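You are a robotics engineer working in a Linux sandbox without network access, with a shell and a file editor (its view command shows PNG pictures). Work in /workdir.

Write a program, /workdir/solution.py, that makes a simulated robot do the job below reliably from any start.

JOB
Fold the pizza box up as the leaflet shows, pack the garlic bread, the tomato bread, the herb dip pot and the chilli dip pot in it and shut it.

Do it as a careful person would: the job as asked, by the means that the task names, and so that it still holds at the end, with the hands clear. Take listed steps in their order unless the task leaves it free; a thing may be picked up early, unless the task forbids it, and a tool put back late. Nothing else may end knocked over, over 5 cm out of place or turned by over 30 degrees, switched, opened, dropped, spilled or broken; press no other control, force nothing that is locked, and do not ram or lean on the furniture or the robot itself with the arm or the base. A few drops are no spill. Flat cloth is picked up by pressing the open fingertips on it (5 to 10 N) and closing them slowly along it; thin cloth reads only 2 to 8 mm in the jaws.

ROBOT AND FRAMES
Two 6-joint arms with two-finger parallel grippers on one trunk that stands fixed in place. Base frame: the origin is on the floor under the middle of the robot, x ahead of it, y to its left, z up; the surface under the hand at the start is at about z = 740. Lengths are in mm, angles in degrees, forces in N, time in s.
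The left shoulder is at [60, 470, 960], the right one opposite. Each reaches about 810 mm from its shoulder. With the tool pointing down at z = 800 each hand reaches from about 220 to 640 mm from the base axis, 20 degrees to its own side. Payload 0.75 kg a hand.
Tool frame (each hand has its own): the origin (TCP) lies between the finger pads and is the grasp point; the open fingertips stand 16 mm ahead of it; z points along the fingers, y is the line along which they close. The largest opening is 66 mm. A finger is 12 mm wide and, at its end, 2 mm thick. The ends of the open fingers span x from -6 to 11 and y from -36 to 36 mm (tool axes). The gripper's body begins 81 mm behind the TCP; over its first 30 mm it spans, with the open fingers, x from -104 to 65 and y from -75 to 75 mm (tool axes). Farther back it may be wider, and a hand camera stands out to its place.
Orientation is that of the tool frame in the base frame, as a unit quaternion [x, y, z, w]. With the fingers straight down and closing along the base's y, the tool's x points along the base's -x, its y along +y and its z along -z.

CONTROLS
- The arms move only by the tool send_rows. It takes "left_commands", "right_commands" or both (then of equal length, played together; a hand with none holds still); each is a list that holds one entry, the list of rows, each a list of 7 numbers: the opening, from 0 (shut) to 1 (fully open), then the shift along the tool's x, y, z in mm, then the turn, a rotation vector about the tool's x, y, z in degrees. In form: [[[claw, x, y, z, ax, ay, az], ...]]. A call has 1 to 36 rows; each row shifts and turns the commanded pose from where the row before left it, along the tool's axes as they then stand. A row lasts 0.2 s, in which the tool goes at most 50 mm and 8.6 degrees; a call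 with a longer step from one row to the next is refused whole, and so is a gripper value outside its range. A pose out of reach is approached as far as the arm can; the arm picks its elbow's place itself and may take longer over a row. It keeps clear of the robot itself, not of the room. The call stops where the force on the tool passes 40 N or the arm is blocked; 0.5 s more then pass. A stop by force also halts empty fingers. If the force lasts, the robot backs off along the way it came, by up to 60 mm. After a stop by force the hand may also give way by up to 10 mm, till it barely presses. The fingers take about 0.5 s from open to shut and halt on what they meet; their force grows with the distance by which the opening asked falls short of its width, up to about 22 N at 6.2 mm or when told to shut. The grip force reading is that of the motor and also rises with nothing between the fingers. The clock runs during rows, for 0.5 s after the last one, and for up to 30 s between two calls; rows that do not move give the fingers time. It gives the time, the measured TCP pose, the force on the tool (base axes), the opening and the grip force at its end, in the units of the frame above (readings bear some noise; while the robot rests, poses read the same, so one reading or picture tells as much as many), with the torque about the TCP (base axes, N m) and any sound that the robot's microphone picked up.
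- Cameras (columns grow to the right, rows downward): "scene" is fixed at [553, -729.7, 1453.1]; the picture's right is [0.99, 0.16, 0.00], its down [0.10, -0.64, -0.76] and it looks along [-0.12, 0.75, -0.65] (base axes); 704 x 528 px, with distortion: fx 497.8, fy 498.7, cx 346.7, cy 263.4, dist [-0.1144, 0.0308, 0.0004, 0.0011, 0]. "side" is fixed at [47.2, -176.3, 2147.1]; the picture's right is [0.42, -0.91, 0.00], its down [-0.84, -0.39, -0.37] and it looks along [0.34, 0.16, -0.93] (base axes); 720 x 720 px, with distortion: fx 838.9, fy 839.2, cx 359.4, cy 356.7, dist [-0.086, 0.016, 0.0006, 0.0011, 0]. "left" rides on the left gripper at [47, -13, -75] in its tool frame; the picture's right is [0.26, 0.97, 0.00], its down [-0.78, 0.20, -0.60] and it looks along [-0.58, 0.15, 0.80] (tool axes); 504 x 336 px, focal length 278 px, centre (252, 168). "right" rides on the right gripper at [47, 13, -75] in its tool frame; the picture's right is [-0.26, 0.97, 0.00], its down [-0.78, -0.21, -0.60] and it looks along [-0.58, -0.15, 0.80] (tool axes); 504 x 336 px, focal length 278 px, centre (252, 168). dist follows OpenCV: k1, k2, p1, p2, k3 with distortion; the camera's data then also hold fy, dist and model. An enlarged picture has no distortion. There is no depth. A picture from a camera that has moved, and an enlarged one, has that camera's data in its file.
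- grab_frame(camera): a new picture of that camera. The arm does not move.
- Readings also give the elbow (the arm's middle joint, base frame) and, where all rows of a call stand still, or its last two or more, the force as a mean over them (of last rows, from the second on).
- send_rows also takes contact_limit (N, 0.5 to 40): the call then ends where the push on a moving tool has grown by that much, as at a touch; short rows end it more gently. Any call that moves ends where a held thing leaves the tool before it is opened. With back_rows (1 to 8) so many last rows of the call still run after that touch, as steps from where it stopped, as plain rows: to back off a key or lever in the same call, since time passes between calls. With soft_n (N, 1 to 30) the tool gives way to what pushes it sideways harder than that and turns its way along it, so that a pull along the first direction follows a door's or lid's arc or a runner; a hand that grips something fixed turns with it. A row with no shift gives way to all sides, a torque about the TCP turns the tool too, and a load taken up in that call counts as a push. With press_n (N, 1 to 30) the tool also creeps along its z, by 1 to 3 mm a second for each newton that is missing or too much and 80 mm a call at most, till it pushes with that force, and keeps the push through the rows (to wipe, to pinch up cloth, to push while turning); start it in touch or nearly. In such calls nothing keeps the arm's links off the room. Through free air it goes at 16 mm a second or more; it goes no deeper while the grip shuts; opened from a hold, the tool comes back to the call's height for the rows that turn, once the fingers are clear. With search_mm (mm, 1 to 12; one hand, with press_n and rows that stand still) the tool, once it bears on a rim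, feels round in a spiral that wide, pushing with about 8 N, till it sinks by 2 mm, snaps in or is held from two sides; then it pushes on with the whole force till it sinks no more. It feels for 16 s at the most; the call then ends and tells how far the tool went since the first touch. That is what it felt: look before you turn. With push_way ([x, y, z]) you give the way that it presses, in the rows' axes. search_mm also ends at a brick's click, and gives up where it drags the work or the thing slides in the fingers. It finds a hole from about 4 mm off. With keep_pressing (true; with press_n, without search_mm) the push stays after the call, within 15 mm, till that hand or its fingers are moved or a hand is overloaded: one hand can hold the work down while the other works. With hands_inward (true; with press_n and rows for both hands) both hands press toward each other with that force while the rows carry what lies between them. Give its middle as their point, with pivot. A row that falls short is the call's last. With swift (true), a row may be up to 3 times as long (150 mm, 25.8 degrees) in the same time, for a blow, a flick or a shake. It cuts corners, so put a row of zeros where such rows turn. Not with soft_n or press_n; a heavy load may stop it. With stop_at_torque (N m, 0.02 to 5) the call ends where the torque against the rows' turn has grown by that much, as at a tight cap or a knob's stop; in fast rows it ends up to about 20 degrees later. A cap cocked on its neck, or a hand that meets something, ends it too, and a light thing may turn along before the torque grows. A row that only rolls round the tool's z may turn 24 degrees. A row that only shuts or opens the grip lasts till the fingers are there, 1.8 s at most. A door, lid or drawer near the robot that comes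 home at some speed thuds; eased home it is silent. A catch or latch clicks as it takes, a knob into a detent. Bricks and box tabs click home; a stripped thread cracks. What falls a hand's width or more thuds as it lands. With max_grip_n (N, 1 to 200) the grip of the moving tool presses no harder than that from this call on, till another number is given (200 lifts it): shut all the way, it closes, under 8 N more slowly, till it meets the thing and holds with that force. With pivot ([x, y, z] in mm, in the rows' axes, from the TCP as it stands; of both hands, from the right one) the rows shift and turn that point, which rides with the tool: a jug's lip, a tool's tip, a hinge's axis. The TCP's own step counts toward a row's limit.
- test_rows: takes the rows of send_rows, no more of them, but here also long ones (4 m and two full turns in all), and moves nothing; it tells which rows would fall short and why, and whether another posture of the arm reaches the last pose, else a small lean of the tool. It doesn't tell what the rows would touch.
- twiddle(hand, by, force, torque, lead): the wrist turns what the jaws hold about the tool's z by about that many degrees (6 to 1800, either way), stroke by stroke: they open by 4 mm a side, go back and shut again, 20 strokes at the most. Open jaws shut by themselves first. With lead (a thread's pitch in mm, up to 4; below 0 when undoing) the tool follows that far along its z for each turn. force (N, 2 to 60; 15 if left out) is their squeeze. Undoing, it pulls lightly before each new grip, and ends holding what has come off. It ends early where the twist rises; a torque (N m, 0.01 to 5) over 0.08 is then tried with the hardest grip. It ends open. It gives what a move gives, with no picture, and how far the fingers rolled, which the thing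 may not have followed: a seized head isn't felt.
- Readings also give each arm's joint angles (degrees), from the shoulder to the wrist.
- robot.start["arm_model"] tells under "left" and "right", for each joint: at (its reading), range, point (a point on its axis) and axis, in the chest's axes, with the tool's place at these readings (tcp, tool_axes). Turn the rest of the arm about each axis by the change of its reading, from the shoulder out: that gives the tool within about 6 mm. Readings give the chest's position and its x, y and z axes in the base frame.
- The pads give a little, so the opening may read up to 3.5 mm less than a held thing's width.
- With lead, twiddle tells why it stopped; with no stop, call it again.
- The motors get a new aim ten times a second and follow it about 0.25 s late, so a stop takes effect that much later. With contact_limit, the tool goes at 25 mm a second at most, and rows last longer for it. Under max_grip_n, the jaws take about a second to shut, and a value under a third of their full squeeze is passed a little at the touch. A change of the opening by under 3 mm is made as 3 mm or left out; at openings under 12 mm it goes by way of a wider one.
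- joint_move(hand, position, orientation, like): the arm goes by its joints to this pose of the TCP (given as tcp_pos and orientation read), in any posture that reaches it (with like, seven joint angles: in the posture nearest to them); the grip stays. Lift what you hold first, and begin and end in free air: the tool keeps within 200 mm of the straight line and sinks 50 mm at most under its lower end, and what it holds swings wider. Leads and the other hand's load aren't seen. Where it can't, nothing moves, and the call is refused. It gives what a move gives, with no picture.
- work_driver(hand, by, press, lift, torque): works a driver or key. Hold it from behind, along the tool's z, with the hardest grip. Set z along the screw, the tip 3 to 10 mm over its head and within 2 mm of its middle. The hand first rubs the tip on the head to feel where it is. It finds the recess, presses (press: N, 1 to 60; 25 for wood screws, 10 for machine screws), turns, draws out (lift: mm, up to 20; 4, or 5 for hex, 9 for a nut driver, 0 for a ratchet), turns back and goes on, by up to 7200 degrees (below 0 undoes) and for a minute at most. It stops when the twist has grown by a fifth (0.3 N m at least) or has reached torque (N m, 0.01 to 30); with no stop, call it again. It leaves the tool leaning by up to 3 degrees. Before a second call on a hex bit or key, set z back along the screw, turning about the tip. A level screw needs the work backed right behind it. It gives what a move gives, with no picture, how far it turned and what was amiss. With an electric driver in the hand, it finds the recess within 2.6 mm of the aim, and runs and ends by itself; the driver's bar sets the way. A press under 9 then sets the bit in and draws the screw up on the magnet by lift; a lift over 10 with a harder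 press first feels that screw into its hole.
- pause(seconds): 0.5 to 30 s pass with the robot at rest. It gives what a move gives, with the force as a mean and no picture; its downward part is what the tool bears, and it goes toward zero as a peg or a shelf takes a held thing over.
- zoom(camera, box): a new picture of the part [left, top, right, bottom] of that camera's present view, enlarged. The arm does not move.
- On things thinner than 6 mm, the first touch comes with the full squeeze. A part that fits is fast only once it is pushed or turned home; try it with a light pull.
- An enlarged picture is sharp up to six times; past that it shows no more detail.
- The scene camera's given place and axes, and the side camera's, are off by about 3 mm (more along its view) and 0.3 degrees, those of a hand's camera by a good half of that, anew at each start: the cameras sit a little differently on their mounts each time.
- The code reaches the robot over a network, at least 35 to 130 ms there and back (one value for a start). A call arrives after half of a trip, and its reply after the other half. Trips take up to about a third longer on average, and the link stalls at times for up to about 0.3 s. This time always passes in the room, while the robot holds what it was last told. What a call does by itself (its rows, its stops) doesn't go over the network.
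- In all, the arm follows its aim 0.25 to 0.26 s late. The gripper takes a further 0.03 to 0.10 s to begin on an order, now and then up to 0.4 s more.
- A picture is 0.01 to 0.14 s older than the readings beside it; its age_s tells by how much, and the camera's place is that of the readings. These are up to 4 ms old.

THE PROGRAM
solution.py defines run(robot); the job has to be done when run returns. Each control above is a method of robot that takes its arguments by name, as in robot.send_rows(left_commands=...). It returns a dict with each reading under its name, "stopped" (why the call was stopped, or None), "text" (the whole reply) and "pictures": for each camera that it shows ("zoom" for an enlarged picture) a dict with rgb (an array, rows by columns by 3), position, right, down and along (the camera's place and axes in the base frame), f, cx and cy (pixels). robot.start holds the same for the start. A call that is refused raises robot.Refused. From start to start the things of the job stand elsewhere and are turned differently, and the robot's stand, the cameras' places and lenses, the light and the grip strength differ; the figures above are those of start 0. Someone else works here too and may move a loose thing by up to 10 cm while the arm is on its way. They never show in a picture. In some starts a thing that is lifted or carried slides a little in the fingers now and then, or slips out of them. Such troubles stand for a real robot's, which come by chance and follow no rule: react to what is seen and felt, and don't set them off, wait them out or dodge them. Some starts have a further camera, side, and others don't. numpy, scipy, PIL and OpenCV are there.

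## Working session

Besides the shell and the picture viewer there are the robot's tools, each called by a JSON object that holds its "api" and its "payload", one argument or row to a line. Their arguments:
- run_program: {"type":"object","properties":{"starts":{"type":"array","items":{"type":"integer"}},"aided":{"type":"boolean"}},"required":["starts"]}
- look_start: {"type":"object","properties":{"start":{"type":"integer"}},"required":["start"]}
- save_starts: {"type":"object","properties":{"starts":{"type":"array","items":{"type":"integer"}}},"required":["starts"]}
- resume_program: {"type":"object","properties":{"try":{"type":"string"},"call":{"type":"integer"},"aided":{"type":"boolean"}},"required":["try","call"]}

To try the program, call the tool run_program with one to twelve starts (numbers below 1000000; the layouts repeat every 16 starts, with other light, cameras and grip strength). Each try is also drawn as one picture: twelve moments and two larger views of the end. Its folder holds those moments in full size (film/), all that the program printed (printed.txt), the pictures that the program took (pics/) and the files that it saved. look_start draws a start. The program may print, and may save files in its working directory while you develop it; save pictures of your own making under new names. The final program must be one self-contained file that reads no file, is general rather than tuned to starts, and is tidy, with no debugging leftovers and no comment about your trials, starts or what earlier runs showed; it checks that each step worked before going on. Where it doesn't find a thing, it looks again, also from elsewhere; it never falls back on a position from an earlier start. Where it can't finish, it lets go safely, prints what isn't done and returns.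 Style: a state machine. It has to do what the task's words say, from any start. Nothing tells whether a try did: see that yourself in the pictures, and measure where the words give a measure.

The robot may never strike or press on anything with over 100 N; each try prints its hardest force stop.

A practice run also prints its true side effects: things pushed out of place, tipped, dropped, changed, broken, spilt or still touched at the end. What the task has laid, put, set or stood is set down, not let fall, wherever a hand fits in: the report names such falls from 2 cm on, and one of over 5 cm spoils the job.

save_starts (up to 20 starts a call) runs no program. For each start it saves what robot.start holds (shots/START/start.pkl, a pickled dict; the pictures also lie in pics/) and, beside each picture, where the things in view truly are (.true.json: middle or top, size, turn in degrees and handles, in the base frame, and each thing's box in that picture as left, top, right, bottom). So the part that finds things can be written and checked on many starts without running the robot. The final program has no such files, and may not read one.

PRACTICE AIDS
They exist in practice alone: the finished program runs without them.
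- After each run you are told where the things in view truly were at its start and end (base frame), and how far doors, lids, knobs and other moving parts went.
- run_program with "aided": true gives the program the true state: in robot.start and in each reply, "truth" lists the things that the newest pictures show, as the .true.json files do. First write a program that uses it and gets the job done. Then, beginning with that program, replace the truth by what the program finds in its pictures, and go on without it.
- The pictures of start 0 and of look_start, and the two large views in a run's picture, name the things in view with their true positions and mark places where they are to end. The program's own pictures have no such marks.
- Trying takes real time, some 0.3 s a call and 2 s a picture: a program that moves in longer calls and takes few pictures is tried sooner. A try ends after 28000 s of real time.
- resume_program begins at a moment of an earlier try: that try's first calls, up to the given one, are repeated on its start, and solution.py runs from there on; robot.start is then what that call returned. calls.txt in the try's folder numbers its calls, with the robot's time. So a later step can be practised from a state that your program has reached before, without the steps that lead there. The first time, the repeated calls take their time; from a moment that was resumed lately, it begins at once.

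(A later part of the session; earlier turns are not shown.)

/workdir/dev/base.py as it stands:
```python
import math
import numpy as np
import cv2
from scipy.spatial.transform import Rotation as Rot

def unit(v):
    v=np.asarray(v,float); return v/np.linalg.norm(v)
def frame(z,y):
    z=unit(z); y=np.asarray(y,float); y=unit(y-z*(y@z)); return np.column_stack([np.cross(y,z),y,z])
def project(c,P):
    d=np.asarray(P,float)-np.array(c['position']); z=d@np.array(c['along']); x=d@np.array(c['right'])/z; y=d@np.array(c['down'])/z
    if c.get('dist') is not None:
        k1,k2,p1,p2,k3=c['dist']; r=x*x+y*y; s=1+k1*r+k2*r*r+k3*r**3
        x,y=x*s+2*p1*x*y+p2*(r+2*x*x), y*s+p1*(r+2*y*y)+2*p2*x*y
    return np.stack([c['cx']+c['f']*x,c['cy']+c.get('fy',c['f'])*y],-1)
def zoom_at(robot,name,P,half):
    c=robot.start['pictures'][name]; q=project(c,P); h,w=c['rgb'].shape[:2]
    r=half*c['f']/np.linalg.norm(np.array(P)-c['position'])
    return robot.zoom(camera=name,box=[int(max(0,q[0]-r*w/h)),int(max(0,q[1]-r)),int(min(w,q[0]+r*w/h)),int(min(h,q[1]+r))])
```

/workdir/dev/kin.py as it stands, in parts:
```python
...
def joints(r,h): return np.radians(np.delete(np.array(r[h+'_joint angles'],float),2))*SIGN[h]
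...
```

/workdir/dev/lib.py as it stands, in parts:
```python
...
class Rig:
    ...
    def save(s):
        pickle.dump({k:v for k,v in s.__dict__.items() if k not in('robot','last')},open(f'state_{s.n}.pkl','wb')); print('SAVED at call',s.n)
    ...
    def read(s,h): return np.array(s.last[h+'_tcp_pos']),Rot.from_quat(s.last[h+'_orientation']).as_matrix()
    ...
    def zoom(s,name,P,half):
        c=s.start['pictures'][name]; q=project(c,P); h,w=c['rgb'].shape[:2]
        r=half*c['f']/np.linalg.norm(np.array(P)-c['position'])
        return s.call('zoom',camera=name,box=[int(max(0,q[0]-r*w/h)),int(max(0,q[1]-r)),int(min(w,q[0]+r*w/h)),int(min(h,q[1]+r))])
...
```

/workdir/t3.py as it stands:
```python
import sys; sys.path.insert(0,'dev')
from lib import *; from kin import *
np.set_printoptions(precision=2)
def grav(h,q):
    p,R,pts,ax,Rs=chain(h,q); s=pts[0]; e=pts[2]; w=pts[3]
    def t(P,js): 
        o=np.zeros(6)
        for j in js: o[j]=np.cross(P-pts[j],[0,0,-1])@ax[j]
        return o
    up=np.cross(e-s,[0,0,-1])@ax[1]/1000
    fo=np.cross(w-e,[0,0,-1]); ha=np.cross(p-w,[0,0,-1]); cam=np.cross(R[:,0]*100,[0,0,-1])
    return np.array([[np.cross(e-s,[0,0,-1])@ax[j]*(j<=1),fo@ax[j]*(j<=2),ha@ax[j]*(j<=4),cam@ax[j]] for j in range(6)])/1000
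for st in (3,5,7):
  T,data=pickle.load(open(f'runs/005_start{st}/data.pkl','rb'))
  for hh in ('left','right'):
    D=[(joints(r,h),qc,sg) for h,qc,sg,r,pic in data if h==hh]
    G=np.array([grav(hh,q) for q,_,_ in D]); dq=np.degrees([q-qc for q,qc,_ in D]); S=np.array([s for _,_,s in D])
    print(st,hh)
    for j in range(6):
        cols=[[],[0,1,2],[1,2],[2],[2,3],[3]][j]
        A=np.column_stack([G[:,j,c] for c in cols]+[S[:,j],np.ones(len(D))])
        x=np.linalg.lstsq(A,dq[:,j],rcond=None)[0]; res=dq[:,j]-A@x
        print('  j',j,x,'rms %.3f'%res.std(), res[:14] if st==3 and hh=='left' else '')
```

```bash
cd /workdir; cat > t6.py <<'E'
import sys; sys.path.insert(0,'dev')
from lib import *; from kin import *
np.set_printoptions(precision=3)
exec(open('t3.py').read().split('for st in')[0].split('precision=2)')[1])
D=[]
for st in (3,5,7):
  T,data=pickle.load(open(f'runs/005_start{st}/data.pkl','rb'))
  D+=[(h,joints(r,h),qc,sg,st) for h,qc,sg,r,pic in data]
G=np.array([grav(h,q) for h,q,*_ in D]); dq=np.degrees([d[1]-d[2] for d in D]); S=np.array([d[3] for d in D])
for j in range(6):
    cols=[[],[0,1,2],[1,2],[2,3],[2,3],[3]][j]
    A=np.column_stack([G[:,j,c] for c in cols]+[S[:,j]])
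    x=np.linalg.lstsq(A,dq[:,j],rcond=None)[0]; res=dq[:,j]-A@x
    g=A[:,:-1]@x[:-1]
    A2=np.column_stack([A,S[:,j]*abs(g)]); x2=np.linalg.lstsq(A2,dq[:,j],rcond=None)[0]
    print('  j',j,x,'rms %.3f'%res.std(),x2,'%.3f'%(dq[:,j]-A2@x2).std(), 'fric pct',np.percentile(-(dq[:,j]-g)*S[:,j],[5,25,50,75,95]))
# ---- nonlinear geometric model
from scipy.optimize import least_squares
out=pickle.load(open('/tmp/cal.pkl','rb'))
def fk2(h,q,t):
    q=q+np.radians(t[:6]); R1=rz(q[0]); R2=R1@ry(q[1]); R3=R2@ry(q[2]-np.pi/2); R4=R3@rx(q[3]); R5=R4@ry(q[4]); R6=R5@rx(q[5])
    p=SHOULDER[h]+t[6:9]+R1@t[9:12]+R2@([60,0,300]+t[12:15])+R3@([300,0,0]+t[15:18])+R4@t[18:21]+R5@t[21:24]+R6@([199.8,0,0]+t[24:27])
    return p,R6@TOOL@Rot.from_rotvec(np.radians(t[27:30])).as_matrix()
for name,sd in (('all',[3]*6+[3]*21+[.2]*3),('nolink',[3]*6+[3]*3+[.01]*15+[3]*3+[.2]*3),('len',[3]*6+[3]*3+[.01]*3+[2,.01,2]+[2,.01,.01]+[.01]*6+[3]*3+[.2]*3)):
  print(name)
  for st in out:
    for hh in ('left','right'):
        D=[d for d in out[st] if d[0]==hh and d[6].max()<1.0 and d[4]<0.2]
        def f(t):
            r=[]
            for h,q,sg,x,m,n,s in D:
                p,R=fk(h,q); P,Q=fk2(h,q,t)
                r.append(np.r_[P-p-x[:3],Rot.from_matrix(Q@R.T).as_rotvec()*300-x[3:]]/.5)
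            return np.r_[np.concatenate(r),t/np.array(sd)]
        o=least_squares(f,np.zeros(30),loss='soft_l1'); r=o.fun[:-30].reshape(-1,6)*.5
        np.set_printoptions(precision=1)
        print(st,hh[0],'%.2f'%np.sqrt((r**2).mean()),'%.2f'%np.median(abs(r)),o.x[:6],o.x[6:9],o.x[9:24] if name!='nolink' else '',o.x[24:27],o.x[27:])
E
python3 t6.py
python3 - <<'E'
from PIL import Image
import numpy as np
im=Image.new('RGB',(1500,600))
for i,s in enumerate((3,5,7)):
  for j,h in enumerate(('left','right')):
    a=np.array(Image.open(f'/workdir/shots/{s}/pics/000_{h}.png').convert('RGB'))/255.
    im.paste(Image.fromarray((a**.6*255).astype('uint8')).crop((125,60,375,210)).resize((500,300),Image.BICUBIC),(i*500,j*300))
im.save('/tmp/a.png')
E
```

```text
  j 0 [-0.257] rms 0.091 [-0.257  0.   ] 0.091 fric pct [0.113 0.195 0.258 0.318 0.405]
  j 1 [ 3.34   2.07   0.878 -0.734] rms 0.153 [ 3.359  2.047  0.886 -0.129 -0.512] 0.125 fric pct [0.513 0.633 0.724 0.825 1.   ]
  j 2 [ 1.584  0.648 -0.448] rms 0.213 [ 1.583  0.648 -0.53   0.177] 0.213 fric pct [0.105 0.31  0.448 0.589 0.789]
  j 3 [ 2.471 -0.908 -0.168] rms 0.179 [ 2.475 -0.911 -0.138 -0.199] 0.178 fric pct [-0.109  0.077  0.177  0.281  0.428]
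  j 4 [ 1.852 -1.068 -0.147] rms 0.176 [ 1.854 -1.069 -0.157  0.156] 0.176 fric pct [-0.104  0.017  0.136  0.268  0.448]
  j 5 [ 0.807 -0.318] rms 0.228 [ 0.803 -0.288 -1.178] 0.227 fric pct [-0.092  0.186  0.33   0.465  0.677]
all
3 l 0.51 0.34 [ 0.6 -0.3  0.1 -2.5 -0.8 -4.3] [-3.8  5.6 -1.4] [ 3.  -0.2 -1.4 -0.2 -0.2 -0.5 -0.8 -0.2  0.2 -0.8  0.3 -0.6 -1.1  0.3  0.5] [-1.1  0.3 -1.7] [ 0.1 -0.  -0. ]
3 r 0.53 0.26 [-1.2 -0.1  0.   3.8  0.3 -1.7] [-0.7 -0.9 -0.2] [ 1.7 -0.  -0.2 -0.1 -0.  -0.6 -0.3 -0.  -0.9 -0.3 -0.2  0.6 -0.  -0.2 -0.3] [-0.   1.3  0.5] [-0.  0. -0.]
5 l 0.61 0.35 [-1.  -0.4  0.5  4.3  0.8  3.2] [-0.7  0.5 -1.4] [ 9.3 -0.7 -1.4 -0.1 -0.7  0.5 -1.7 -0.7  0.1 -1.7 -0.8 -0.2  1.5 -0.8  0.4] [1.5 1.4 1.1] [-0.1  0.2  0. ]
5 r 0.27 0.16 [ 0.2 -0.3  0.3 -1.4  1.6  1.3] [3.2 0.5 0.8] [ 3.9  0.5  0.8 -0.   0.5  0.4  0.1  0.5 -1.6  0.1  0.   0.6 -0.3  0.   0.2] [-0.3  1.3 -3.7] [ 0.1 -0.   0. ]
7 l 0.39 0.21 [ 0.9 -0.3  0.2 -4.4  0.1 -0.7] [ 3.5  6.9 -1.9] [-0.6 -0.  -1.9 -0.2 -0.  -0.3 -0.2 -0.   0.6 -0.2  0.3  0.4 -0.5  0.3  0.5] [-0.5  0.2 -0.9] [ 0.1  0.1 -0. ]
7 r 0.55 0.25 [ 0.6  0.2 -0.9 -0.  -1.   2. ] [-5.8  2.4 -2.3] [-0.  -0.8 -2.3 -0.1 -0.8 -1.5 -0.8 -0.8  0.5 -0.8 -1.2 -0.5  0.  -1.2  0.1] [ 0.   2.5 -0.8] [-0. -0.  0.]
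nolink
3 l 0.54 0.37 [ 0.6 -0.1 -0.1 -2.5 -0.8 -4.3] [-3.2  4.9 -2.5]  [-2.4  0.4 -1.8] [ 0.1 -0.  -0. ]
3 r 0.54 0.29 [-1.3 -0.  -0.1  3.8  0.3 -1.7] [-0.7 -1.1 -0.9]  [-0.3  1.2  0.4] [ 0.   0.1 -0. ]
5 l 0.87 0.58 [-1.2  0.4 -0.3  4.2  0.8  3. ] [ 1.  -2.3 -1.1]  [0.8 0.6 0.6] [-0.   0.2  0. ]
5 r 0.30 0.17 [ 0.3  0.   0.  -1.4  1.6  1.3] [ 5.2  3.6 -0.6]  [-3.4  1.6 -4.4] [ 0.1 -0.   0. ]
7 l 0.43 0.25 [ 0.9 -0.3  0.2 -4.3  0.1 -0.7] [ 3.2  7.3 -2.9]  [-1.1  0.3 -0.8] [ 0.1  0.1 -0. ]
7 r 0.82 0.31 [ 0.5  0.5 -1.2 -0.1 -1.   1.9] [-6.9 -3.2 -1.5]  [ 3.7  1.5 -0.2] [-0.   0.1  0. ]
len
3 l 0.53 0.37 [ 0.6 -0.1 -0.1 -2.5 -0.8 -4.3] [-1.8  4.2 -3.5] [ 0.  -0.  -0.  -0.2 -0.  -0.9 -1.2 -0.   0.  -0.   0.   0.  -0.   0.   0. ] [-3.7  0.2 -2.2] [ 0.1 -0.  -0. ]
3 r 0.54 0.27 [-1.2  0.  -0.2  3.8  0.3 -1.7] [-0.2 -0.6 -0.7] [ 0.  -0.  -0.  -0.1 -0.  -0.7 -0.3 -0.  -0.  -0.  -0.   0.  -0.  -0.   0. ] [-0.9  1.3  0.2] [ 0.   0.1 -0. ]
5 l 0.83 0.55 [-1.2  0.6 -0.4  4.2  0.8  3. ] [ 3.  -3.7 -3.6] [ 0.  -0.  -0.   0.1 -0.  -0.1 -3.1 -0.   0.  -0.  -0.   0.  -0.  -0.  -0. ] [-1.1  0.3 -0. ] [-0.   0.2  0. ]
5 r 0.30 0.17 [ 0.3  0.   0.  -1.4  1.6  1.3] [ 4.9  3.4 -0.1] [ 0.   0.  -0.  -0.   0.  -0.1  0.4  0.   0.   0.   0.   0.  -0.   0.   0. ] [-3.1  1.6 -4.3] [ 0.1 -0.   0. ]
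7 l 0.43 0.26 [ 0.9 -0.3  0.2 -4.3  0.1 -0.7] [ 4.1  6.7 -2.3] [-0.   0.  -0.  -0.3  0.  -1.7 -0.3  0.   0.  -0.   0.   0.  -0.   0.   0. ] [-2.1  0.2 -1.1] [ 0.1  0.1 -0. ]
7 r 0.82 0.31 [ 0.5  0.5 -1.2 -0.1 -1.   1.9] [-5.5 -1.8 -2.2] [-0.  -0.  -0.  -0.1 -0.  -1.2 -1.  -0.  -0.  -0.  -0.  -0.   0.  -0.   0. ] [ 2.3  1.6 -0.6] [-0.   0.1  0. ]
```

View /tmp/a.png

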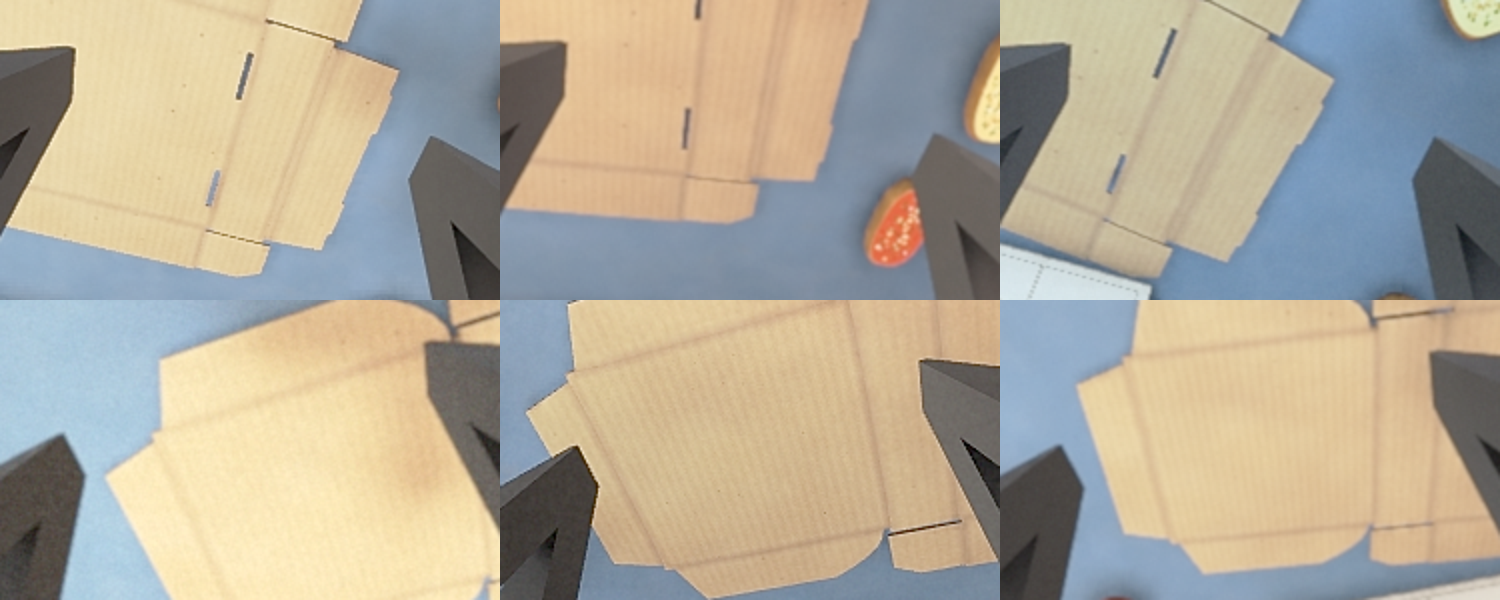

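```bash
cd /workdir; cat > t7.py <<'E'
import sys; sys.path.insert(0,'dev')
from lib import *; from kin import *
from PIL import Image
import matplotlib
E
python3 -c "import matplotlib" 2>&1; cat > t7.py <<'E'
import sys; sys.path.insert(0,'dev')
from lib import *; from kin import *
from PIL import Image
im=Image.new('RGB',(1512,1008))
for i,st in enumerate((3,5,7)):
  T,data=pickle.load(open(f'runs/005_start{st}/data.pkl','rb'))
  for j,hh in enumerate(('left','right')):
    a=np.percentile([d[4]['rgb'] for d in data if d[0]==hh],70,axis=0).astype('uint8')
    if j: a=a[:,::-1]
    d=[d for d in data if d[0]==hh][0]; R=Rot.from_quat(d[3][hh+'_orientation']).as_matrix(); c=d[4]
    print(st,hh,R.T@(c['position']-d[3][hh+'_tcp_pos']),c['f'],c['cx'],c['cy'],(R.T@c['along']).round(3).tolist())
    a=cv2.resize(a[60:228,130:382],None,fx=2,fy=2,interpolation=cv2.INTER_CUBIC)
    for x in(-6,6):
      for y in(-33,33):
        q=project(c,d[3][hh+'_tcp_pos']+R@[x,y,16])
        if j:q[0]=504-q[0]
        cv2.circle(a,(int((q[0]-130)*2),int((q[1]-60)*2)),2,(255,0,0),-1)
    im.paste(Image.fromarray(a),(i*504,j*336))
im.crop((0,0,1512,672)).save('/tmp/a.png')
E
python3 t7.py
```

```text
Traceback (most recent call last):
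  File "<string>", line 1, in <module>
    import matplotlib
ModuleNotFoundError: No module named 'matplotlib'
3 left [ 47.4 -13.1 -76.2] 278.4 252.0 168.0 [-0.576, 0.151, 0.803]
3 right [ 46.5  13.  -76.1] 278.4 252.0 168.0 [-0.578, -0.155, 0.802]
5 left [ 46.5 -12.4 -76.3] 278.4 252.0 168.0 [-0.576, 0.154, 0.803]
5 right [ 46.7  12.2 -75.9] 278.4 252.0 168.0 [-0.577, -0.151, 0.803]
7 left [ 47.3 -12.9 -76.6] 278.4 252.0 168.0 [-0.578, 0.149, 0.802]
7 right [ 46.3  13.1 -76.5] 278.4 252.0 168.0 [-0.578, -0.155, 0.801]
```

View /tmp/a.png

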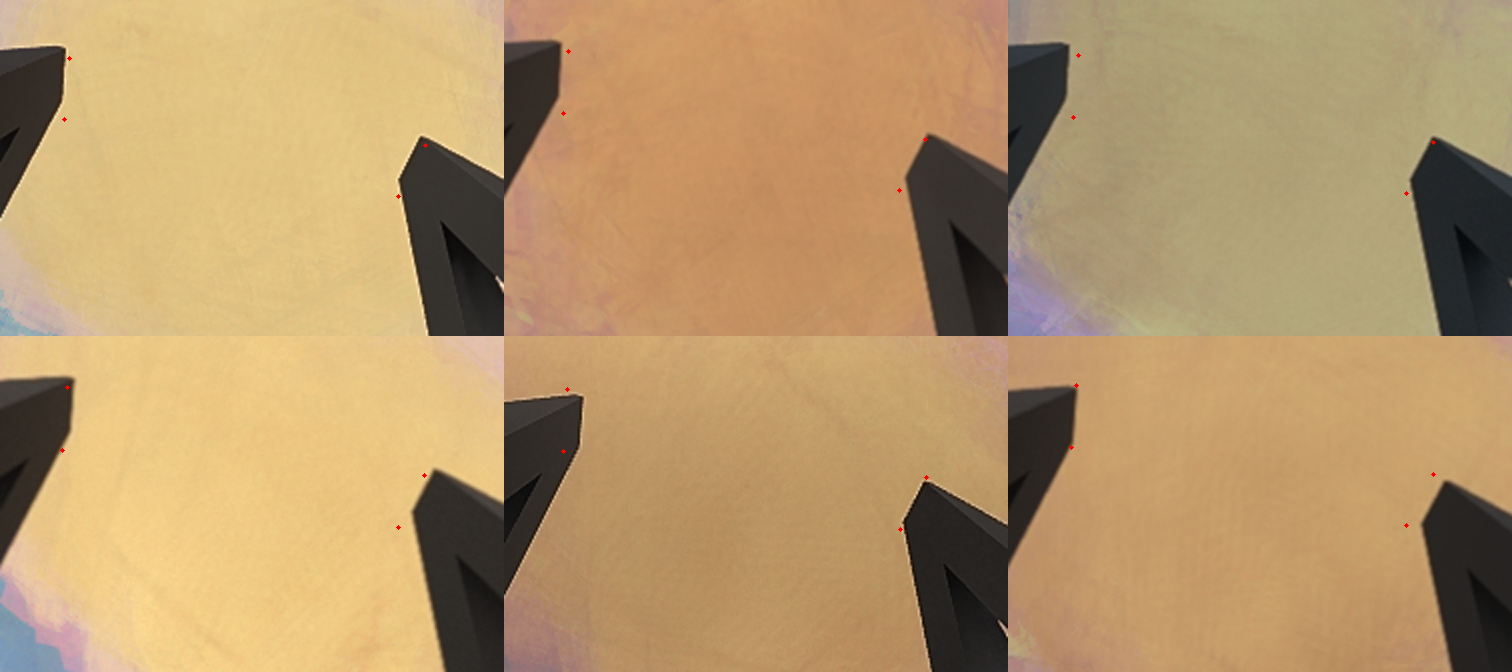

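```bash
cd /workdir; mkdir -p src; cat > src/a_geom.py <<'E'
"""Folds a pizza box from its blank, packs two breads and two dip pots in it and shuts it."""
import math

import cv2
import numpy as np
from scipy.ndimage import map_coordinates
from scipy.optimize import least_squares
from scipy.spatial.transform import Rotation

TABLE = 740.0
X, Y, Z = np.eye(3)
HANDS = ("left", "right")


class Trouble(Exception):
    """A step has failed in a way that the program cannot mend."""


# ------------------------------------------------------------------ geometry

def vec(*a):
    return np.array(a, float)


def unit(v):
    v = np.asarray(v, float)
    return v / np.linalg.norm(v)


def sin(deg):
    return math.sin(math.radians(deg))


def cos(deg):
    return math.cos(math.radians(deg))


def turn(axis, deg):
    return Rotation.from_rotvec(unit(axis) * math.radians(deg)).as_matrix()


def rotvec(R):
    return np.degrees(Rotation.from_matrix(R).as_rotvec())


def from_rotvec(w):
    return Rotation.from_rotvec(np.radians(w)).as_matrix()


def rx(a):
    c, s = math.cos(a), math.sin(a)
    return np.array([[1, 0, 0], [0, c, -s], [0, s, c]])


def ry(a):
    c, s = math.cos(a), math.sin(a)
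    return np.array([[c, 0, s], [0, 1, 0], [-s, 0, c]])


def rz(a):
    c, s = math.cos(a), math.sin(a)
    return np.array([[c, -s, 0], [s, c, 0], [0, 0, 1]])


def tool_axes(z, y):
    """The tool's axes with the fingers along z, closing as nearly as can be along y."""
    z = unit(z)
    y = unit(y - z * np.dot(y, z))
    return np.column_stack([np.cross(y, z), y, z])


def jacobian(f, x, step=0.01):
    r = f(x)
    return r, np.column_stack([(f(x + step * e) - r) / step for e in np.eye(len(x))])


# ---------------------------------------------------------------- kinematics

MIRROR = {"left": vec(-1, 1, 1, -1, 1, -1), "right": np.ones(6)}
LOW = np.radians([-175, -104, 2, -175, -105, -175])
HIGH = np.radians([175, 70, 178, 175, 126, 175])
UPPER, FORE, HAND = vec(60, 0, 300), 300.0, 199.8
FLANGE = np.array([[0, 0, 1], [0, 1, 0], [-1, 0, 0.0]])
ERROR_SPREAD = np.r_[1.5, 0.7, 0.7, 4, 2, 4, 5, 5, 3, 4, 2, 2, 1, 1, 1, 2, 2, 2, 0.2, 0.2, 0.2]
NO_ERROR = np.zeros(len(ERROR_SPREAD))


def links(shoulder, q, e=NO_ERROR):
    """Elbow, wrist, TCP, tool axes and joint axes of an arm whose build is off by e."""
    q = q + np.radians(e[:6])
    r1 = rz(q[0])
    r2 = r1 @ ry(q[1])
    r3 = r2 @ ry(q[2] - math.pi / 2)
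    r4 = r3 @ rx(q[3])
    r5 = r4 @ ry(q[4])
    r6 = r5 @ rx(q[5])
    elbow = shoulder + e[6:9] + r1[:, 0] * e[9] + r2 @ UPPER + r2[:, 2] * e[10]
    wrist = elbow + r3[:, 0] * (FORE + e[11]) + r4 @ e[12:15]
    R = r6 @ FLANGE
    tcp = wrist + R[:, 2] * HAND + R @ e[15:18]
    if e is not NO_ERROR:
        R = R @ from_rotvec(e[18:])
    return elbow, wrist, tcp, R, np.array([Z, r2[:, 1], r3[:, 1], r4[:, 0], r5[:, 1], r6[:, 0]])


def forward(shoulder, q, e=NO_ERROR):
    return links(shoulder, q, e)[2:4]


def inverse(shoulder, p, R, like):
    """The joint angles nearest to `like` that give a pose, or None if it is out of reach."""
    w = p - HAND * R[:, 2] - shoulder
    out = math.hypot(w[0], w[1])
    d, upper, bend = math.hypot(out, w[2]), np.linalg.norm(UPPER), math.atan2(UPPER[0], UPPER[2])
    if not 100 < d < upper + FORE - 0.1:
        return None
    q1 = math.atan2(w[1], w[0])
    q2 = math.atan2(out, w[2]) - math.acos((upper**2 + d * d - FORE**2) / (2 * upper * d)) - bend
    q3 = math.pi - math.acos((upper**2 + FORE**2 - d * d) / (2 * upper * FORE)) + bend
    M = (rz(q1) @ ry(q2 + q3 - math.pi / 2)).T @ R @ FLANGE.T
    options = []
    for s in (1, -1):
        q = vec(q1, q2, q3, math.atan2(s * M[1, 0], -s * M[2, 0]),
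                s * math.acos(max(-1, min(1, M[0, 0]))), math.atan2(s * M[0, 1], s * M[0, 2]))
        q[5] += 2 * math.pi * round((like[5] - q[5]) / (2 * math.pi))
        options.append(q)
    return min(options, key=lambda q: np.abs(q - like)[3:5].sum())


def sag_and_friction(shoulder, q):
    """How far each joint gives way to the arm's weight, and half of its dead band."""
    elbow, wrist, tcp, R, axes = links(shoulder, q)
    arms = np.array([elbow - shoulder, wrist - elbow, tcp - wrist, 100 * R[:, 0]]) / 1000
    give = np.array([[0, 0, 0, 0], [3.35, 2.05, 0.88, 0], [0, 1.58, 0.65, 0],
                     [0, 0, 2.47, -0.91], [0, 0, 1.85, -1.07], [0, 0, 0, 0]])
    sag = (np.cross(give @ arms, -Z) * axes).sum(1)
    return np.radians(sag), np.radians([0.26, 0.13 + 0.51 * abs(sag[1]), 0.45, 0.17, 0.15, 0.3])

E
cat > src/b_cam.py <<'E'

# ------------------------------------------------------------------- cameras

class View:
    """A picture and the camera that took it."""

    def __init__(self, picture):
        self.rgb = np.asarray(picture["rgb"])
        self.p = np.array(picture["position"], float)
        self.R = np.column_stack([picture["right"], picture["down"], picture["along"]])
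        self.f = vec(picture["f"], picture.get("fy", picture["f"]))
        self.c = vec(picture["cx"], picture["cy"])
        self.dist = np.array(picture["dist"], float) if "dist" in picture else None
        self.size = vec(*self.rgb.shape[1::-1])
        self.hidden = np.zeros(self.rgb.shape[:2], np.uint8)

    def placed(self, p, R):
        other = object.__new__(View)
        other.__dict__.update(self.__dict__, p=p, R=R)
        return other

    def moved(self, x, about):
        """The view from a camera that is shifted by x[:3] and turned by x[3:] about a point."""
        R = from_rotvec(x[3:])
        return self.placed(about + R @ (self.p - about) + x[:3], R @ self.R)

    def project(self, P):
        d = (P - self.p) @ self.R
        a = d[..., :2] / np.maximum(d[..., 2:], 1.0)
        if self.dist is not None:
            k1, k2, p1, p2, k3 = self.dist
            x, y = np.clip(a[..., 0], -1.5, 1.5), np.clip(a[..., 1], -1.5, 1.5)
            r = x * x + y * y
            s = 1 + k1 * r + k2 * r * r + k3 * r**3
            a = np.stack([x * s + 2 * p1 * x * y + p2 * (r + 2 * x * x),
                          y * s + p1 * (r + 2 * y * y) + 2 * p2 * x * y], -1)
        return self.c + self.f * a

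    def rays(self, pixels):
        a = (np.asarray(pixels, float).reshape(-1, 2) - self.c) / self.f
        if self.dist is not None:
            a = cv2.undistortPoints(a[:, None], np.eye(3), self.dist)[:, 0]
        return np.c_[a, np.ones(len(a))] @ self.R.T

    def on_level(self, pixels, z):
        d = self.rays(pixels)
        return self.p + d * ((z - self.p[2]) / np.minimum(d[:, 2], -1e-3))[:, None]

    def normals(self, P, along, out):
        """Pixels of edge points, and the picture's unit vectors across the edge, to the side `out`."""
        q = self.project(P)
        n = (self.project(P + along) - q)[:, ::-1] * [1, -1]
        n /= np.maximum(np.linalg.norm(n, axis=1), 1e-9)[:, None]
        return q, n * np.where(((self.project(P + out) - q) * n).sum(1) < 0, -1, 1)[:, None]


def sample(image, pixels, order=1, outside=np.nan):
    return map_coordinates(image, [pixels[..., 1] - 0.5, pixels[..., 0] - 0.5], order=order, cval=outside)


def steps_down(image, hidden, q, n, reach, least):
    """Where the image falls most steeply along each normal: the offsets, and which are found."""
    s = np.arange(-reach - 1.5, reach + 1.6, 0.5)
    line = q[:, None] + s[None, :, None] * n[:, None]
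    profile = sample(image, line)
    fall = np.nan_to_num(profile[:, :-4] - profile[:, 4:]) * (sample(hidden, line[:, 2:-2], 0, 1) == 0)
    s = s[2:-2]
    k = np.clip(np.argmax(fall * np.exp(-(s / reach)**2 / 2), 1), 1, len(s) - 2)
    a, b, c = (fall[np.arange(len(k)), k + i] for i in (-1, 0, 1))
    offset = s[k] + 0.25 * np.clip((a - c) / np.minimum(a - 2 * b + c, -1e-6), -2, 2)
    return offset, (b > least) & (a > 0) & (c > 0)


def warmth(rgb):
    """High on cardboard, about zero on the robot and the floor, low on the blue table."""
    a = cv2.GaussianBlur(rgb.astype(np.float32), (0, 0), 0.7)
    return a[..., 0] - a[..., 2]

E
cat > t8.py <<'E'
exec(open('src/a_geom.py').read()+open('src/b_cam.py').read())
import pickle
np.set_printoptions(precision=2,suppress=True,linewidth=200)
S=[]
def add(hh,rgb,c,r):
    R=Rotation.from_quat(r[hh+'_orientation']).as_matrix(); v=View(dict(c,rgb=rgb)); v=v.placed(R.T@(v.p-r[hh+'_tcp_pos']),R.T@v.R); S.append((hh,v))
for st in range(16):
    d=pickle.load(open(f'shots/{st}/start.pkl','rb'))
    for hh in HANDS: add(hh,d['pictures'][hh]['rgb'],d['pictures'][hh],d)
print(np.mean([v.p for h,v in S if h=='left'],0),np.std([v.p for h,v in S if h=='left'],0),np.mean([v.p for h,v in S if h=='right'],0))
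# segments for left camera: a,b, outward dir
SEG=np.array([[(-6,-33.5,16),(4,-33.5,16),(0,1,.3)],[(5,-33.6,14),(11,-35,-6),(1,1,0)],[(-6.5,-36,14.5),(-12,-43,-4),(-1,0,0)],
 [(-6,33.5,16),(4,33.5,16),(0,-1,.3)],[(5,33.6,14),(11,35,-6),(1,-1,0)],[(-6.5,33.7,14.5),(-12,35,-4),(-1,0,0)]],float)
ts=np.linspace(.12,.88,10)
def pts(SEG,h):
    m=[1,1 if h=='left' else -1,1]
    P=np.concatenate([a+ts[:,None]*(b-a) for a,b,o in SEG])*m; A=np.repeat([unit(b-a) for a,b,o in SEG],len(ts),0)*m; O=np.repeat(SEG[:,2],len(ts),0)*m
    return P,A,O
for it in range(5):
    res=[];xs=[]
    for h,v in S:
        P,A,O=pts(SEG,h); dark=-cv2.GaussianBlur(v.rgb.max(-1).astype(np.float32),(0,0),.7); x=np.zeros(3)
        for reach in (14,8,6) if it<2 else (12,5,3):
            q,n=v.placed(v.p+x,v.R).normals(P,A,O); off,ok=steps_down(dark,v.hidden,q,n,reach,15); t=q+off[:,None]*n
            for k in range(4):
                r,J=jacobian(lambda x:((v.placed(v.p+x,v.R).project(P)-t)*n).sum(1),x); w=ok/(1+(r/(reach/4))**2)
                x=x-np.linalg.solve(J.T@(J*w[:,None])+.05*np.eye(3),J.T@(w*r))
        q,n=v.placed(v.p+x,v.R).normals(P,A,O)
        res.append(np.where(ok,-r,np.nan)); xs.append(x*[1,1 if h=='left' else -1,1])
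    res=np.array(res); xs=np.array(xs); print('mean',xs.mean(0),'sd',xs.std(0),'res',np.nanmedian(abs(res)))
    m=np.nanmedian(res,0).reshape(6,-1); v=S[0][1]; P,A,O=pts(SEG,'left'); q,n=v.normals(P,A,O)
    for i in range(6):
        c=np.polyfit(ts,m[i],1)
        for e in (0,1):
            d=(SEG[i,e]-v.p)@v.R[:,2]; SEG[i,e]+=v.R[:,:2]@n[i*len(ts)]*np.polyval(c,e)*d/278
    SEG[:,:2]-=xs.mean(0)
print(SEG.round(2).tolist()); print(xs[[6,7,10,11,14,15]]); print(np.nanmedian(abs(res),1))
E
python3 t8.py
```

```text
[ 47.16 -12.51 -76.42] [0.47 0.5  0.21] [ 47.05  12.37 -75.85]
mean [-3.89 -0.55 -0.04] sd [1.39 1.41 2.23] res 0.43676372512363704
mean [-0.1   0.02 -0.24] sd [1.58 1.44 1.96] res 0.23328357331632776
mean [-0.02  0.02  0.06] sd [1.58 1.46 1.9 ] res 0.2023893167246927
mean [nan nan nan] sd [nan nan nan] res nan
mean [nan nan nan] sd [nan nan nan] res nan
[[[nan, nan, nan], [nan, nan, nan], [0.0, 1.0, 0.3]], [[nan, nan, nan], [nan, nan, nan], [1.0, 1.0, 0.0]], [[nan, nan, nan], [nan, nan, nan], [-1.0, 0.0, 0.0]], [[nan, nan, nan], [nan, nan, nan], [0.0, -1.0, 0.3]], [[nan, nan, nan], [nan, nan, nan], [1.0, -1.0, 0.0]], [[nan, nan, nan], [nan, nan, nan], [-1.0, 0.0, 0.0]]]
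[[nan nan nan]
 [nan nan nan]
 [nan nan nan]
 [nan nan nan]
 [nan nan nan]
 [nan nan nan]]
[nan nan nan nan nan nan nan nan nan nan nan nan nan nan nan nan nan nan nan nan nan nan nan nan nan nan nan nan nan nan nan nan]/workdir/t8.py:31: RuntimeWarning: All-NaN slice encountered
  m=np.nanmedian(res,0).reshape(6,-1); v=S[0][1]; P,A,O=pts(SEG,'left'); q,n=v.normals(P,A,O)
/workdir/t8.py:30: RuntimeWarning: All-NaN slice encountered
  res=np.array(res); xs=np.array(xs); print('mean',xs.mean(0),'sd',xs.std(0),'res',np.nanmedian(abs(res)))
/workdir/t8.py:37: RuntimeWarning: All-NaN slice encountered
  print(SEG.round(2).tolist()); print(xs[[6,7,10,11,14,15]]); print(np.nanmedian(abs(res),1))
```

```bash
cd /workdir; python3 - <<'E'
s=open('t8.py').read()
s=s.replace("for it in range(5):","""from PIL import Image
def draw(SEG,k,x=np.zeros(3)):
    h,v=S[k]; a=cv2.resize(((v.rgb/255)**.6*255).astype('uint8'),None,fx=2,fy=2,interpolation=cv2.INTER_CUBIC)
    q,n=v.placed(v.p+x,v.R).normals(*pts(SEG,h))
    for p,m in zip(q,n): cv2.line(a,tuple((p*2).astype(int)),tuple((p*2+m*8).astype(int)),(255,0,0)); cv2.circle(a,tuple((p*2).astype(int)),1,(0,255,0))
    return a[100:500,100:900]
Image.fromarray(np.hstack([draw(SEG,6),draw(SEG,7)])).save('/tmp/a.png'); exit()
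for it in range(5):""")
exec(s)
E
```

```text
[ 47.16 -12.51 -76.42] [0.47 0.5  0.21] [ 47.05  12.37 -75.85]
```

View /tmp/a.png

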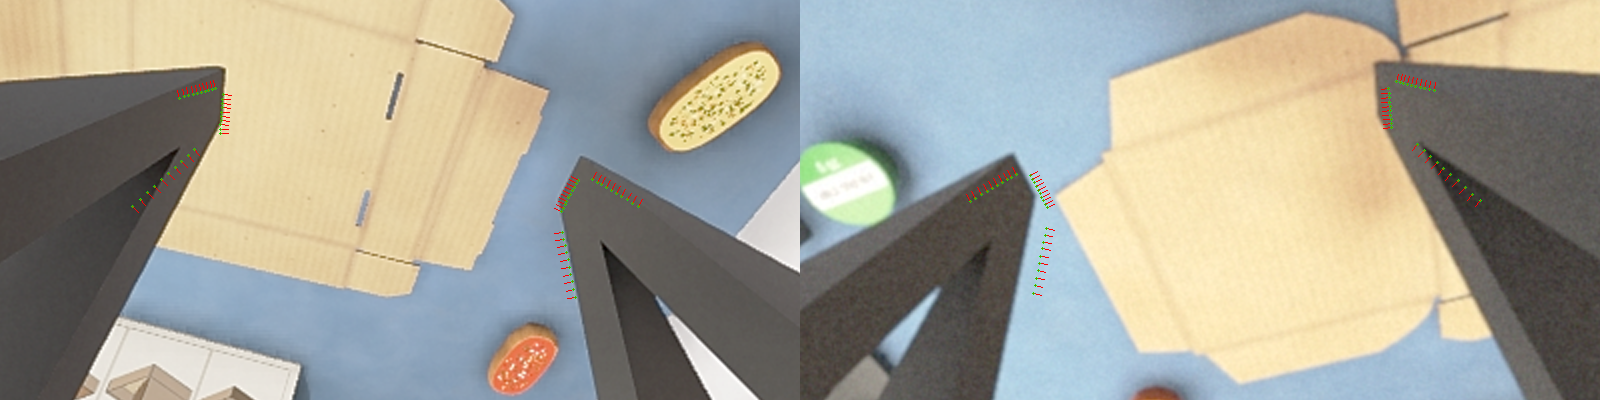

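```bash
cd /workdir; python3 - <<'E'
s=open('t8.py').read()
s=s.replace("for it in range(5):","""v=S[6][1]
def bp(px,py,y):
    d=v.rays([((px+100)/2,(py+100)/2)])[0]; return v.p+d*(y-v.p[1])/d[1]
SEG[0,:2]=bp(224,68,-34),bp(221,122,-34); SEG[1,:2]=bp(218,128,-34),bp(172,220,-35); SEG[2,:2]=bp(218,67,-36),bp(130,73,-43)
SEG[3,:2]=bp(582,156,34),bp(560,200,34); SEG[4,:2]=bp(560,206,34),bp(577,300,35); SEG[5,:2]=bp(588,158,34),bp(680,208,35)
SEG[1,2]=(0,1,0)
print(SEG[:,:2].reshape(6,6))
for it in range(5):""")
exec(s)
E
```

```text
[ 47.16 -12.51 -76.42] [0.47 0.5  0.21] [ 47.05  12.37 -75.85]
[[  6.97 -34.    17.45  -3.73 -34.    18.22]
 [ -3.98 -34.    16.23  -9.65 -35.    -5.26]
 [  5.05 -36.    21.67  10.09 -43.     0.71]
 [  5.91  34.    20.27  -4.48  34.    20.03]
 [ -5.15  34.    18.78 -11.4   35.    -2.36]
 [  6.95  34.    17.62  15.84  35.   -11.93]]
mean [-2.04 -1.07  1.97] sd [1.69 1.45 1.93] res 0.2089487703057175
mean [nan nan nan] sd [nan nan nan] res nan
mean [nan nan nan] sd [nan nan nan] res nan
mean [nan nan nan] sd [nan nan nan] res nan
mean [nan nan nan] sd [nan nan nan] res nan
[[[nan, nan, nan], [nan, nan, nan], [0.0, 1.0, 0.3]], [[nan, nan, nan], [nan, nan, nan], [0.0, 1.0, 0.0]], [[nan, nan, nan], [nan, nan, nan], [-1.0, 0.0, 0.0]], [[nan, nan, nan], [nan, nan, nan], [0.0, -1.0, 0.3]], [[nan, nan, nan], [nan, nan, nan], [1.0, -1.0, 0.0]], [[nan, nan, nan], [nan, nan, nan], [-1.0, 0.0, 0.0]]]
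[[nan nan nan]
 [nan nan nan]
 [nan nan nan]
 [nan nan nan]
 [nan nan nan]
 [nan nan nan]]
[nan nan nan nan nan nan nan nan nan nan nan nan nan nan nan nan nan nan nan nan nan nan nan nan nan nan nan nan nan nan nan nan]<string>:38: RuntimeWarning: All-NaN slice encountered
<string>:37: RuntimeWarning: All-NaN slice encountered
<string>:44: RuntimeWarning: All-NaN slice encountered
```

```bash
cd /workdir; python3 - <<'E'
s=open('t8.py').read()
s=s.replace("for it in range(5):","""v=S[6][1]
def bp(px,py,y):
    d=v.rays([((px+100)/2,(py+100)/2)])[0]; return v.p+d*(y-v.p[1])/d[1]
SEG[0,:2]=bp(224,68,-34),bp(221,122,-34); SEG[1,:2]=bp(218,128,-34),bp(172,220,-35); SEG[2,:2]=bp(218,67,-36),bp(130,73,-43)
SEG[3,:2]=bp(582,156,34),bp(560,200,34); SEG[4,:2]=bp(560,206,34),bp(577,300,35); SEG[5,:2]=bp(588,158,34),bp(680,208,35)
SEG[:,2]=[(0,1,0),(0,1,0),(1,0,0),(0,-1,0),(0,-1,0),(1,0,0)]
Y0=np.array([(-33.5,-33.5),(-33.6,-35),(-35.5,-42),(33.5,33.5),(33.6,35),(34,38)])
for it in range(7):""").replace("    SEG[:,:2]-=xs.mean(0)","""    SEG[:,:2]-=xs.mean(0); c0=vec(47.1,-12.45,-76.1); d=SEG[:,:2]-c0; SEG[:,:2]=c0+d*((Y0-c0[1])/d[...,1])[...,None]""")
exec(s)
print(xs[0::2].mean(0),xs[1::2].mean(0))
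E
```

```text
[ 47.16 -12.51 -76.42] [0.47 0.5  0.21] [ 47.05  12.37 -75.85]
mean [-1.65 -1.04  2.3 ] sd [1.66 1.45 1.9 ] res 0.413585873862615
mean [0.01 0.   0.02] sd [1.65 1.47 1.92] res 0.15132924218769228
mean [-0.01 -0.    0.02] sd [1.65 1.47 1.91] res 0.1403568116202752
mean [ 0.   -0.    0.01] sd [1.65 1.47 1.91] res 0.14116210795692746
mean [-0.   -0.    0.01] sd [1.65 1.47 1.91] res 0.14149492872006053
mean [-0.   -0.    0.01] sd [1.65 1.47 1.91] res 0.14238596888654376
mean [-0.   -0.    0.01] sd [1.64 1.47 1.91] res 0.14130599634731997
[[[7.2, -33.5, 18.53], [-3.77, -33.5, 19.04], [0.0, 1.0, 0.0]], [[-3.94, -33.6, 16.75], [-9.79, -35.0, -5.29], [0.0, 1.0, 0.0]], [[5.89, -35.5, 21.54], [11.73, -42.0, -1.56], [1.0, 0.0, 0.0]], [[8.81, 33.5, 14.93], [-1.34, 33.5, 14.91], [0.0, -1.0, 0.0]], [[-1.85, 33.6, 13.43], [-8.19, 35.0, -6.59], [0.0, -1.0, 0.0]], [[9.28, 34.0, 13.21], [16.03, 38.0, -11.88], [1.0, 0.0, 0.0]]]
[[ 1.64  1.05 -2.77]
 [ 0.83 -1.3  -1.68]
 [ 0.6   0.74 -0.14]
 [ 4.37 -1.24 -5.51]
 [ 0.63  1.95 -0.2 ]
 [ 1.85 -1.32  1.27]]
[0.29 0.14 0.15 0.11 0.24 0.08 0.12 0.1  0.24 0.08 0.36 0.14 0.05 0.27 0.14 0.07 0.13 0.16 0.15 0.14 0.14 0.1  0.14 0.2  0.11 0.09 0.23 0.06 0.12 0.34 0.09 0.24]
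[ 0.03  0.14 -0.04] [-0.03 -0.15  0.07]
```

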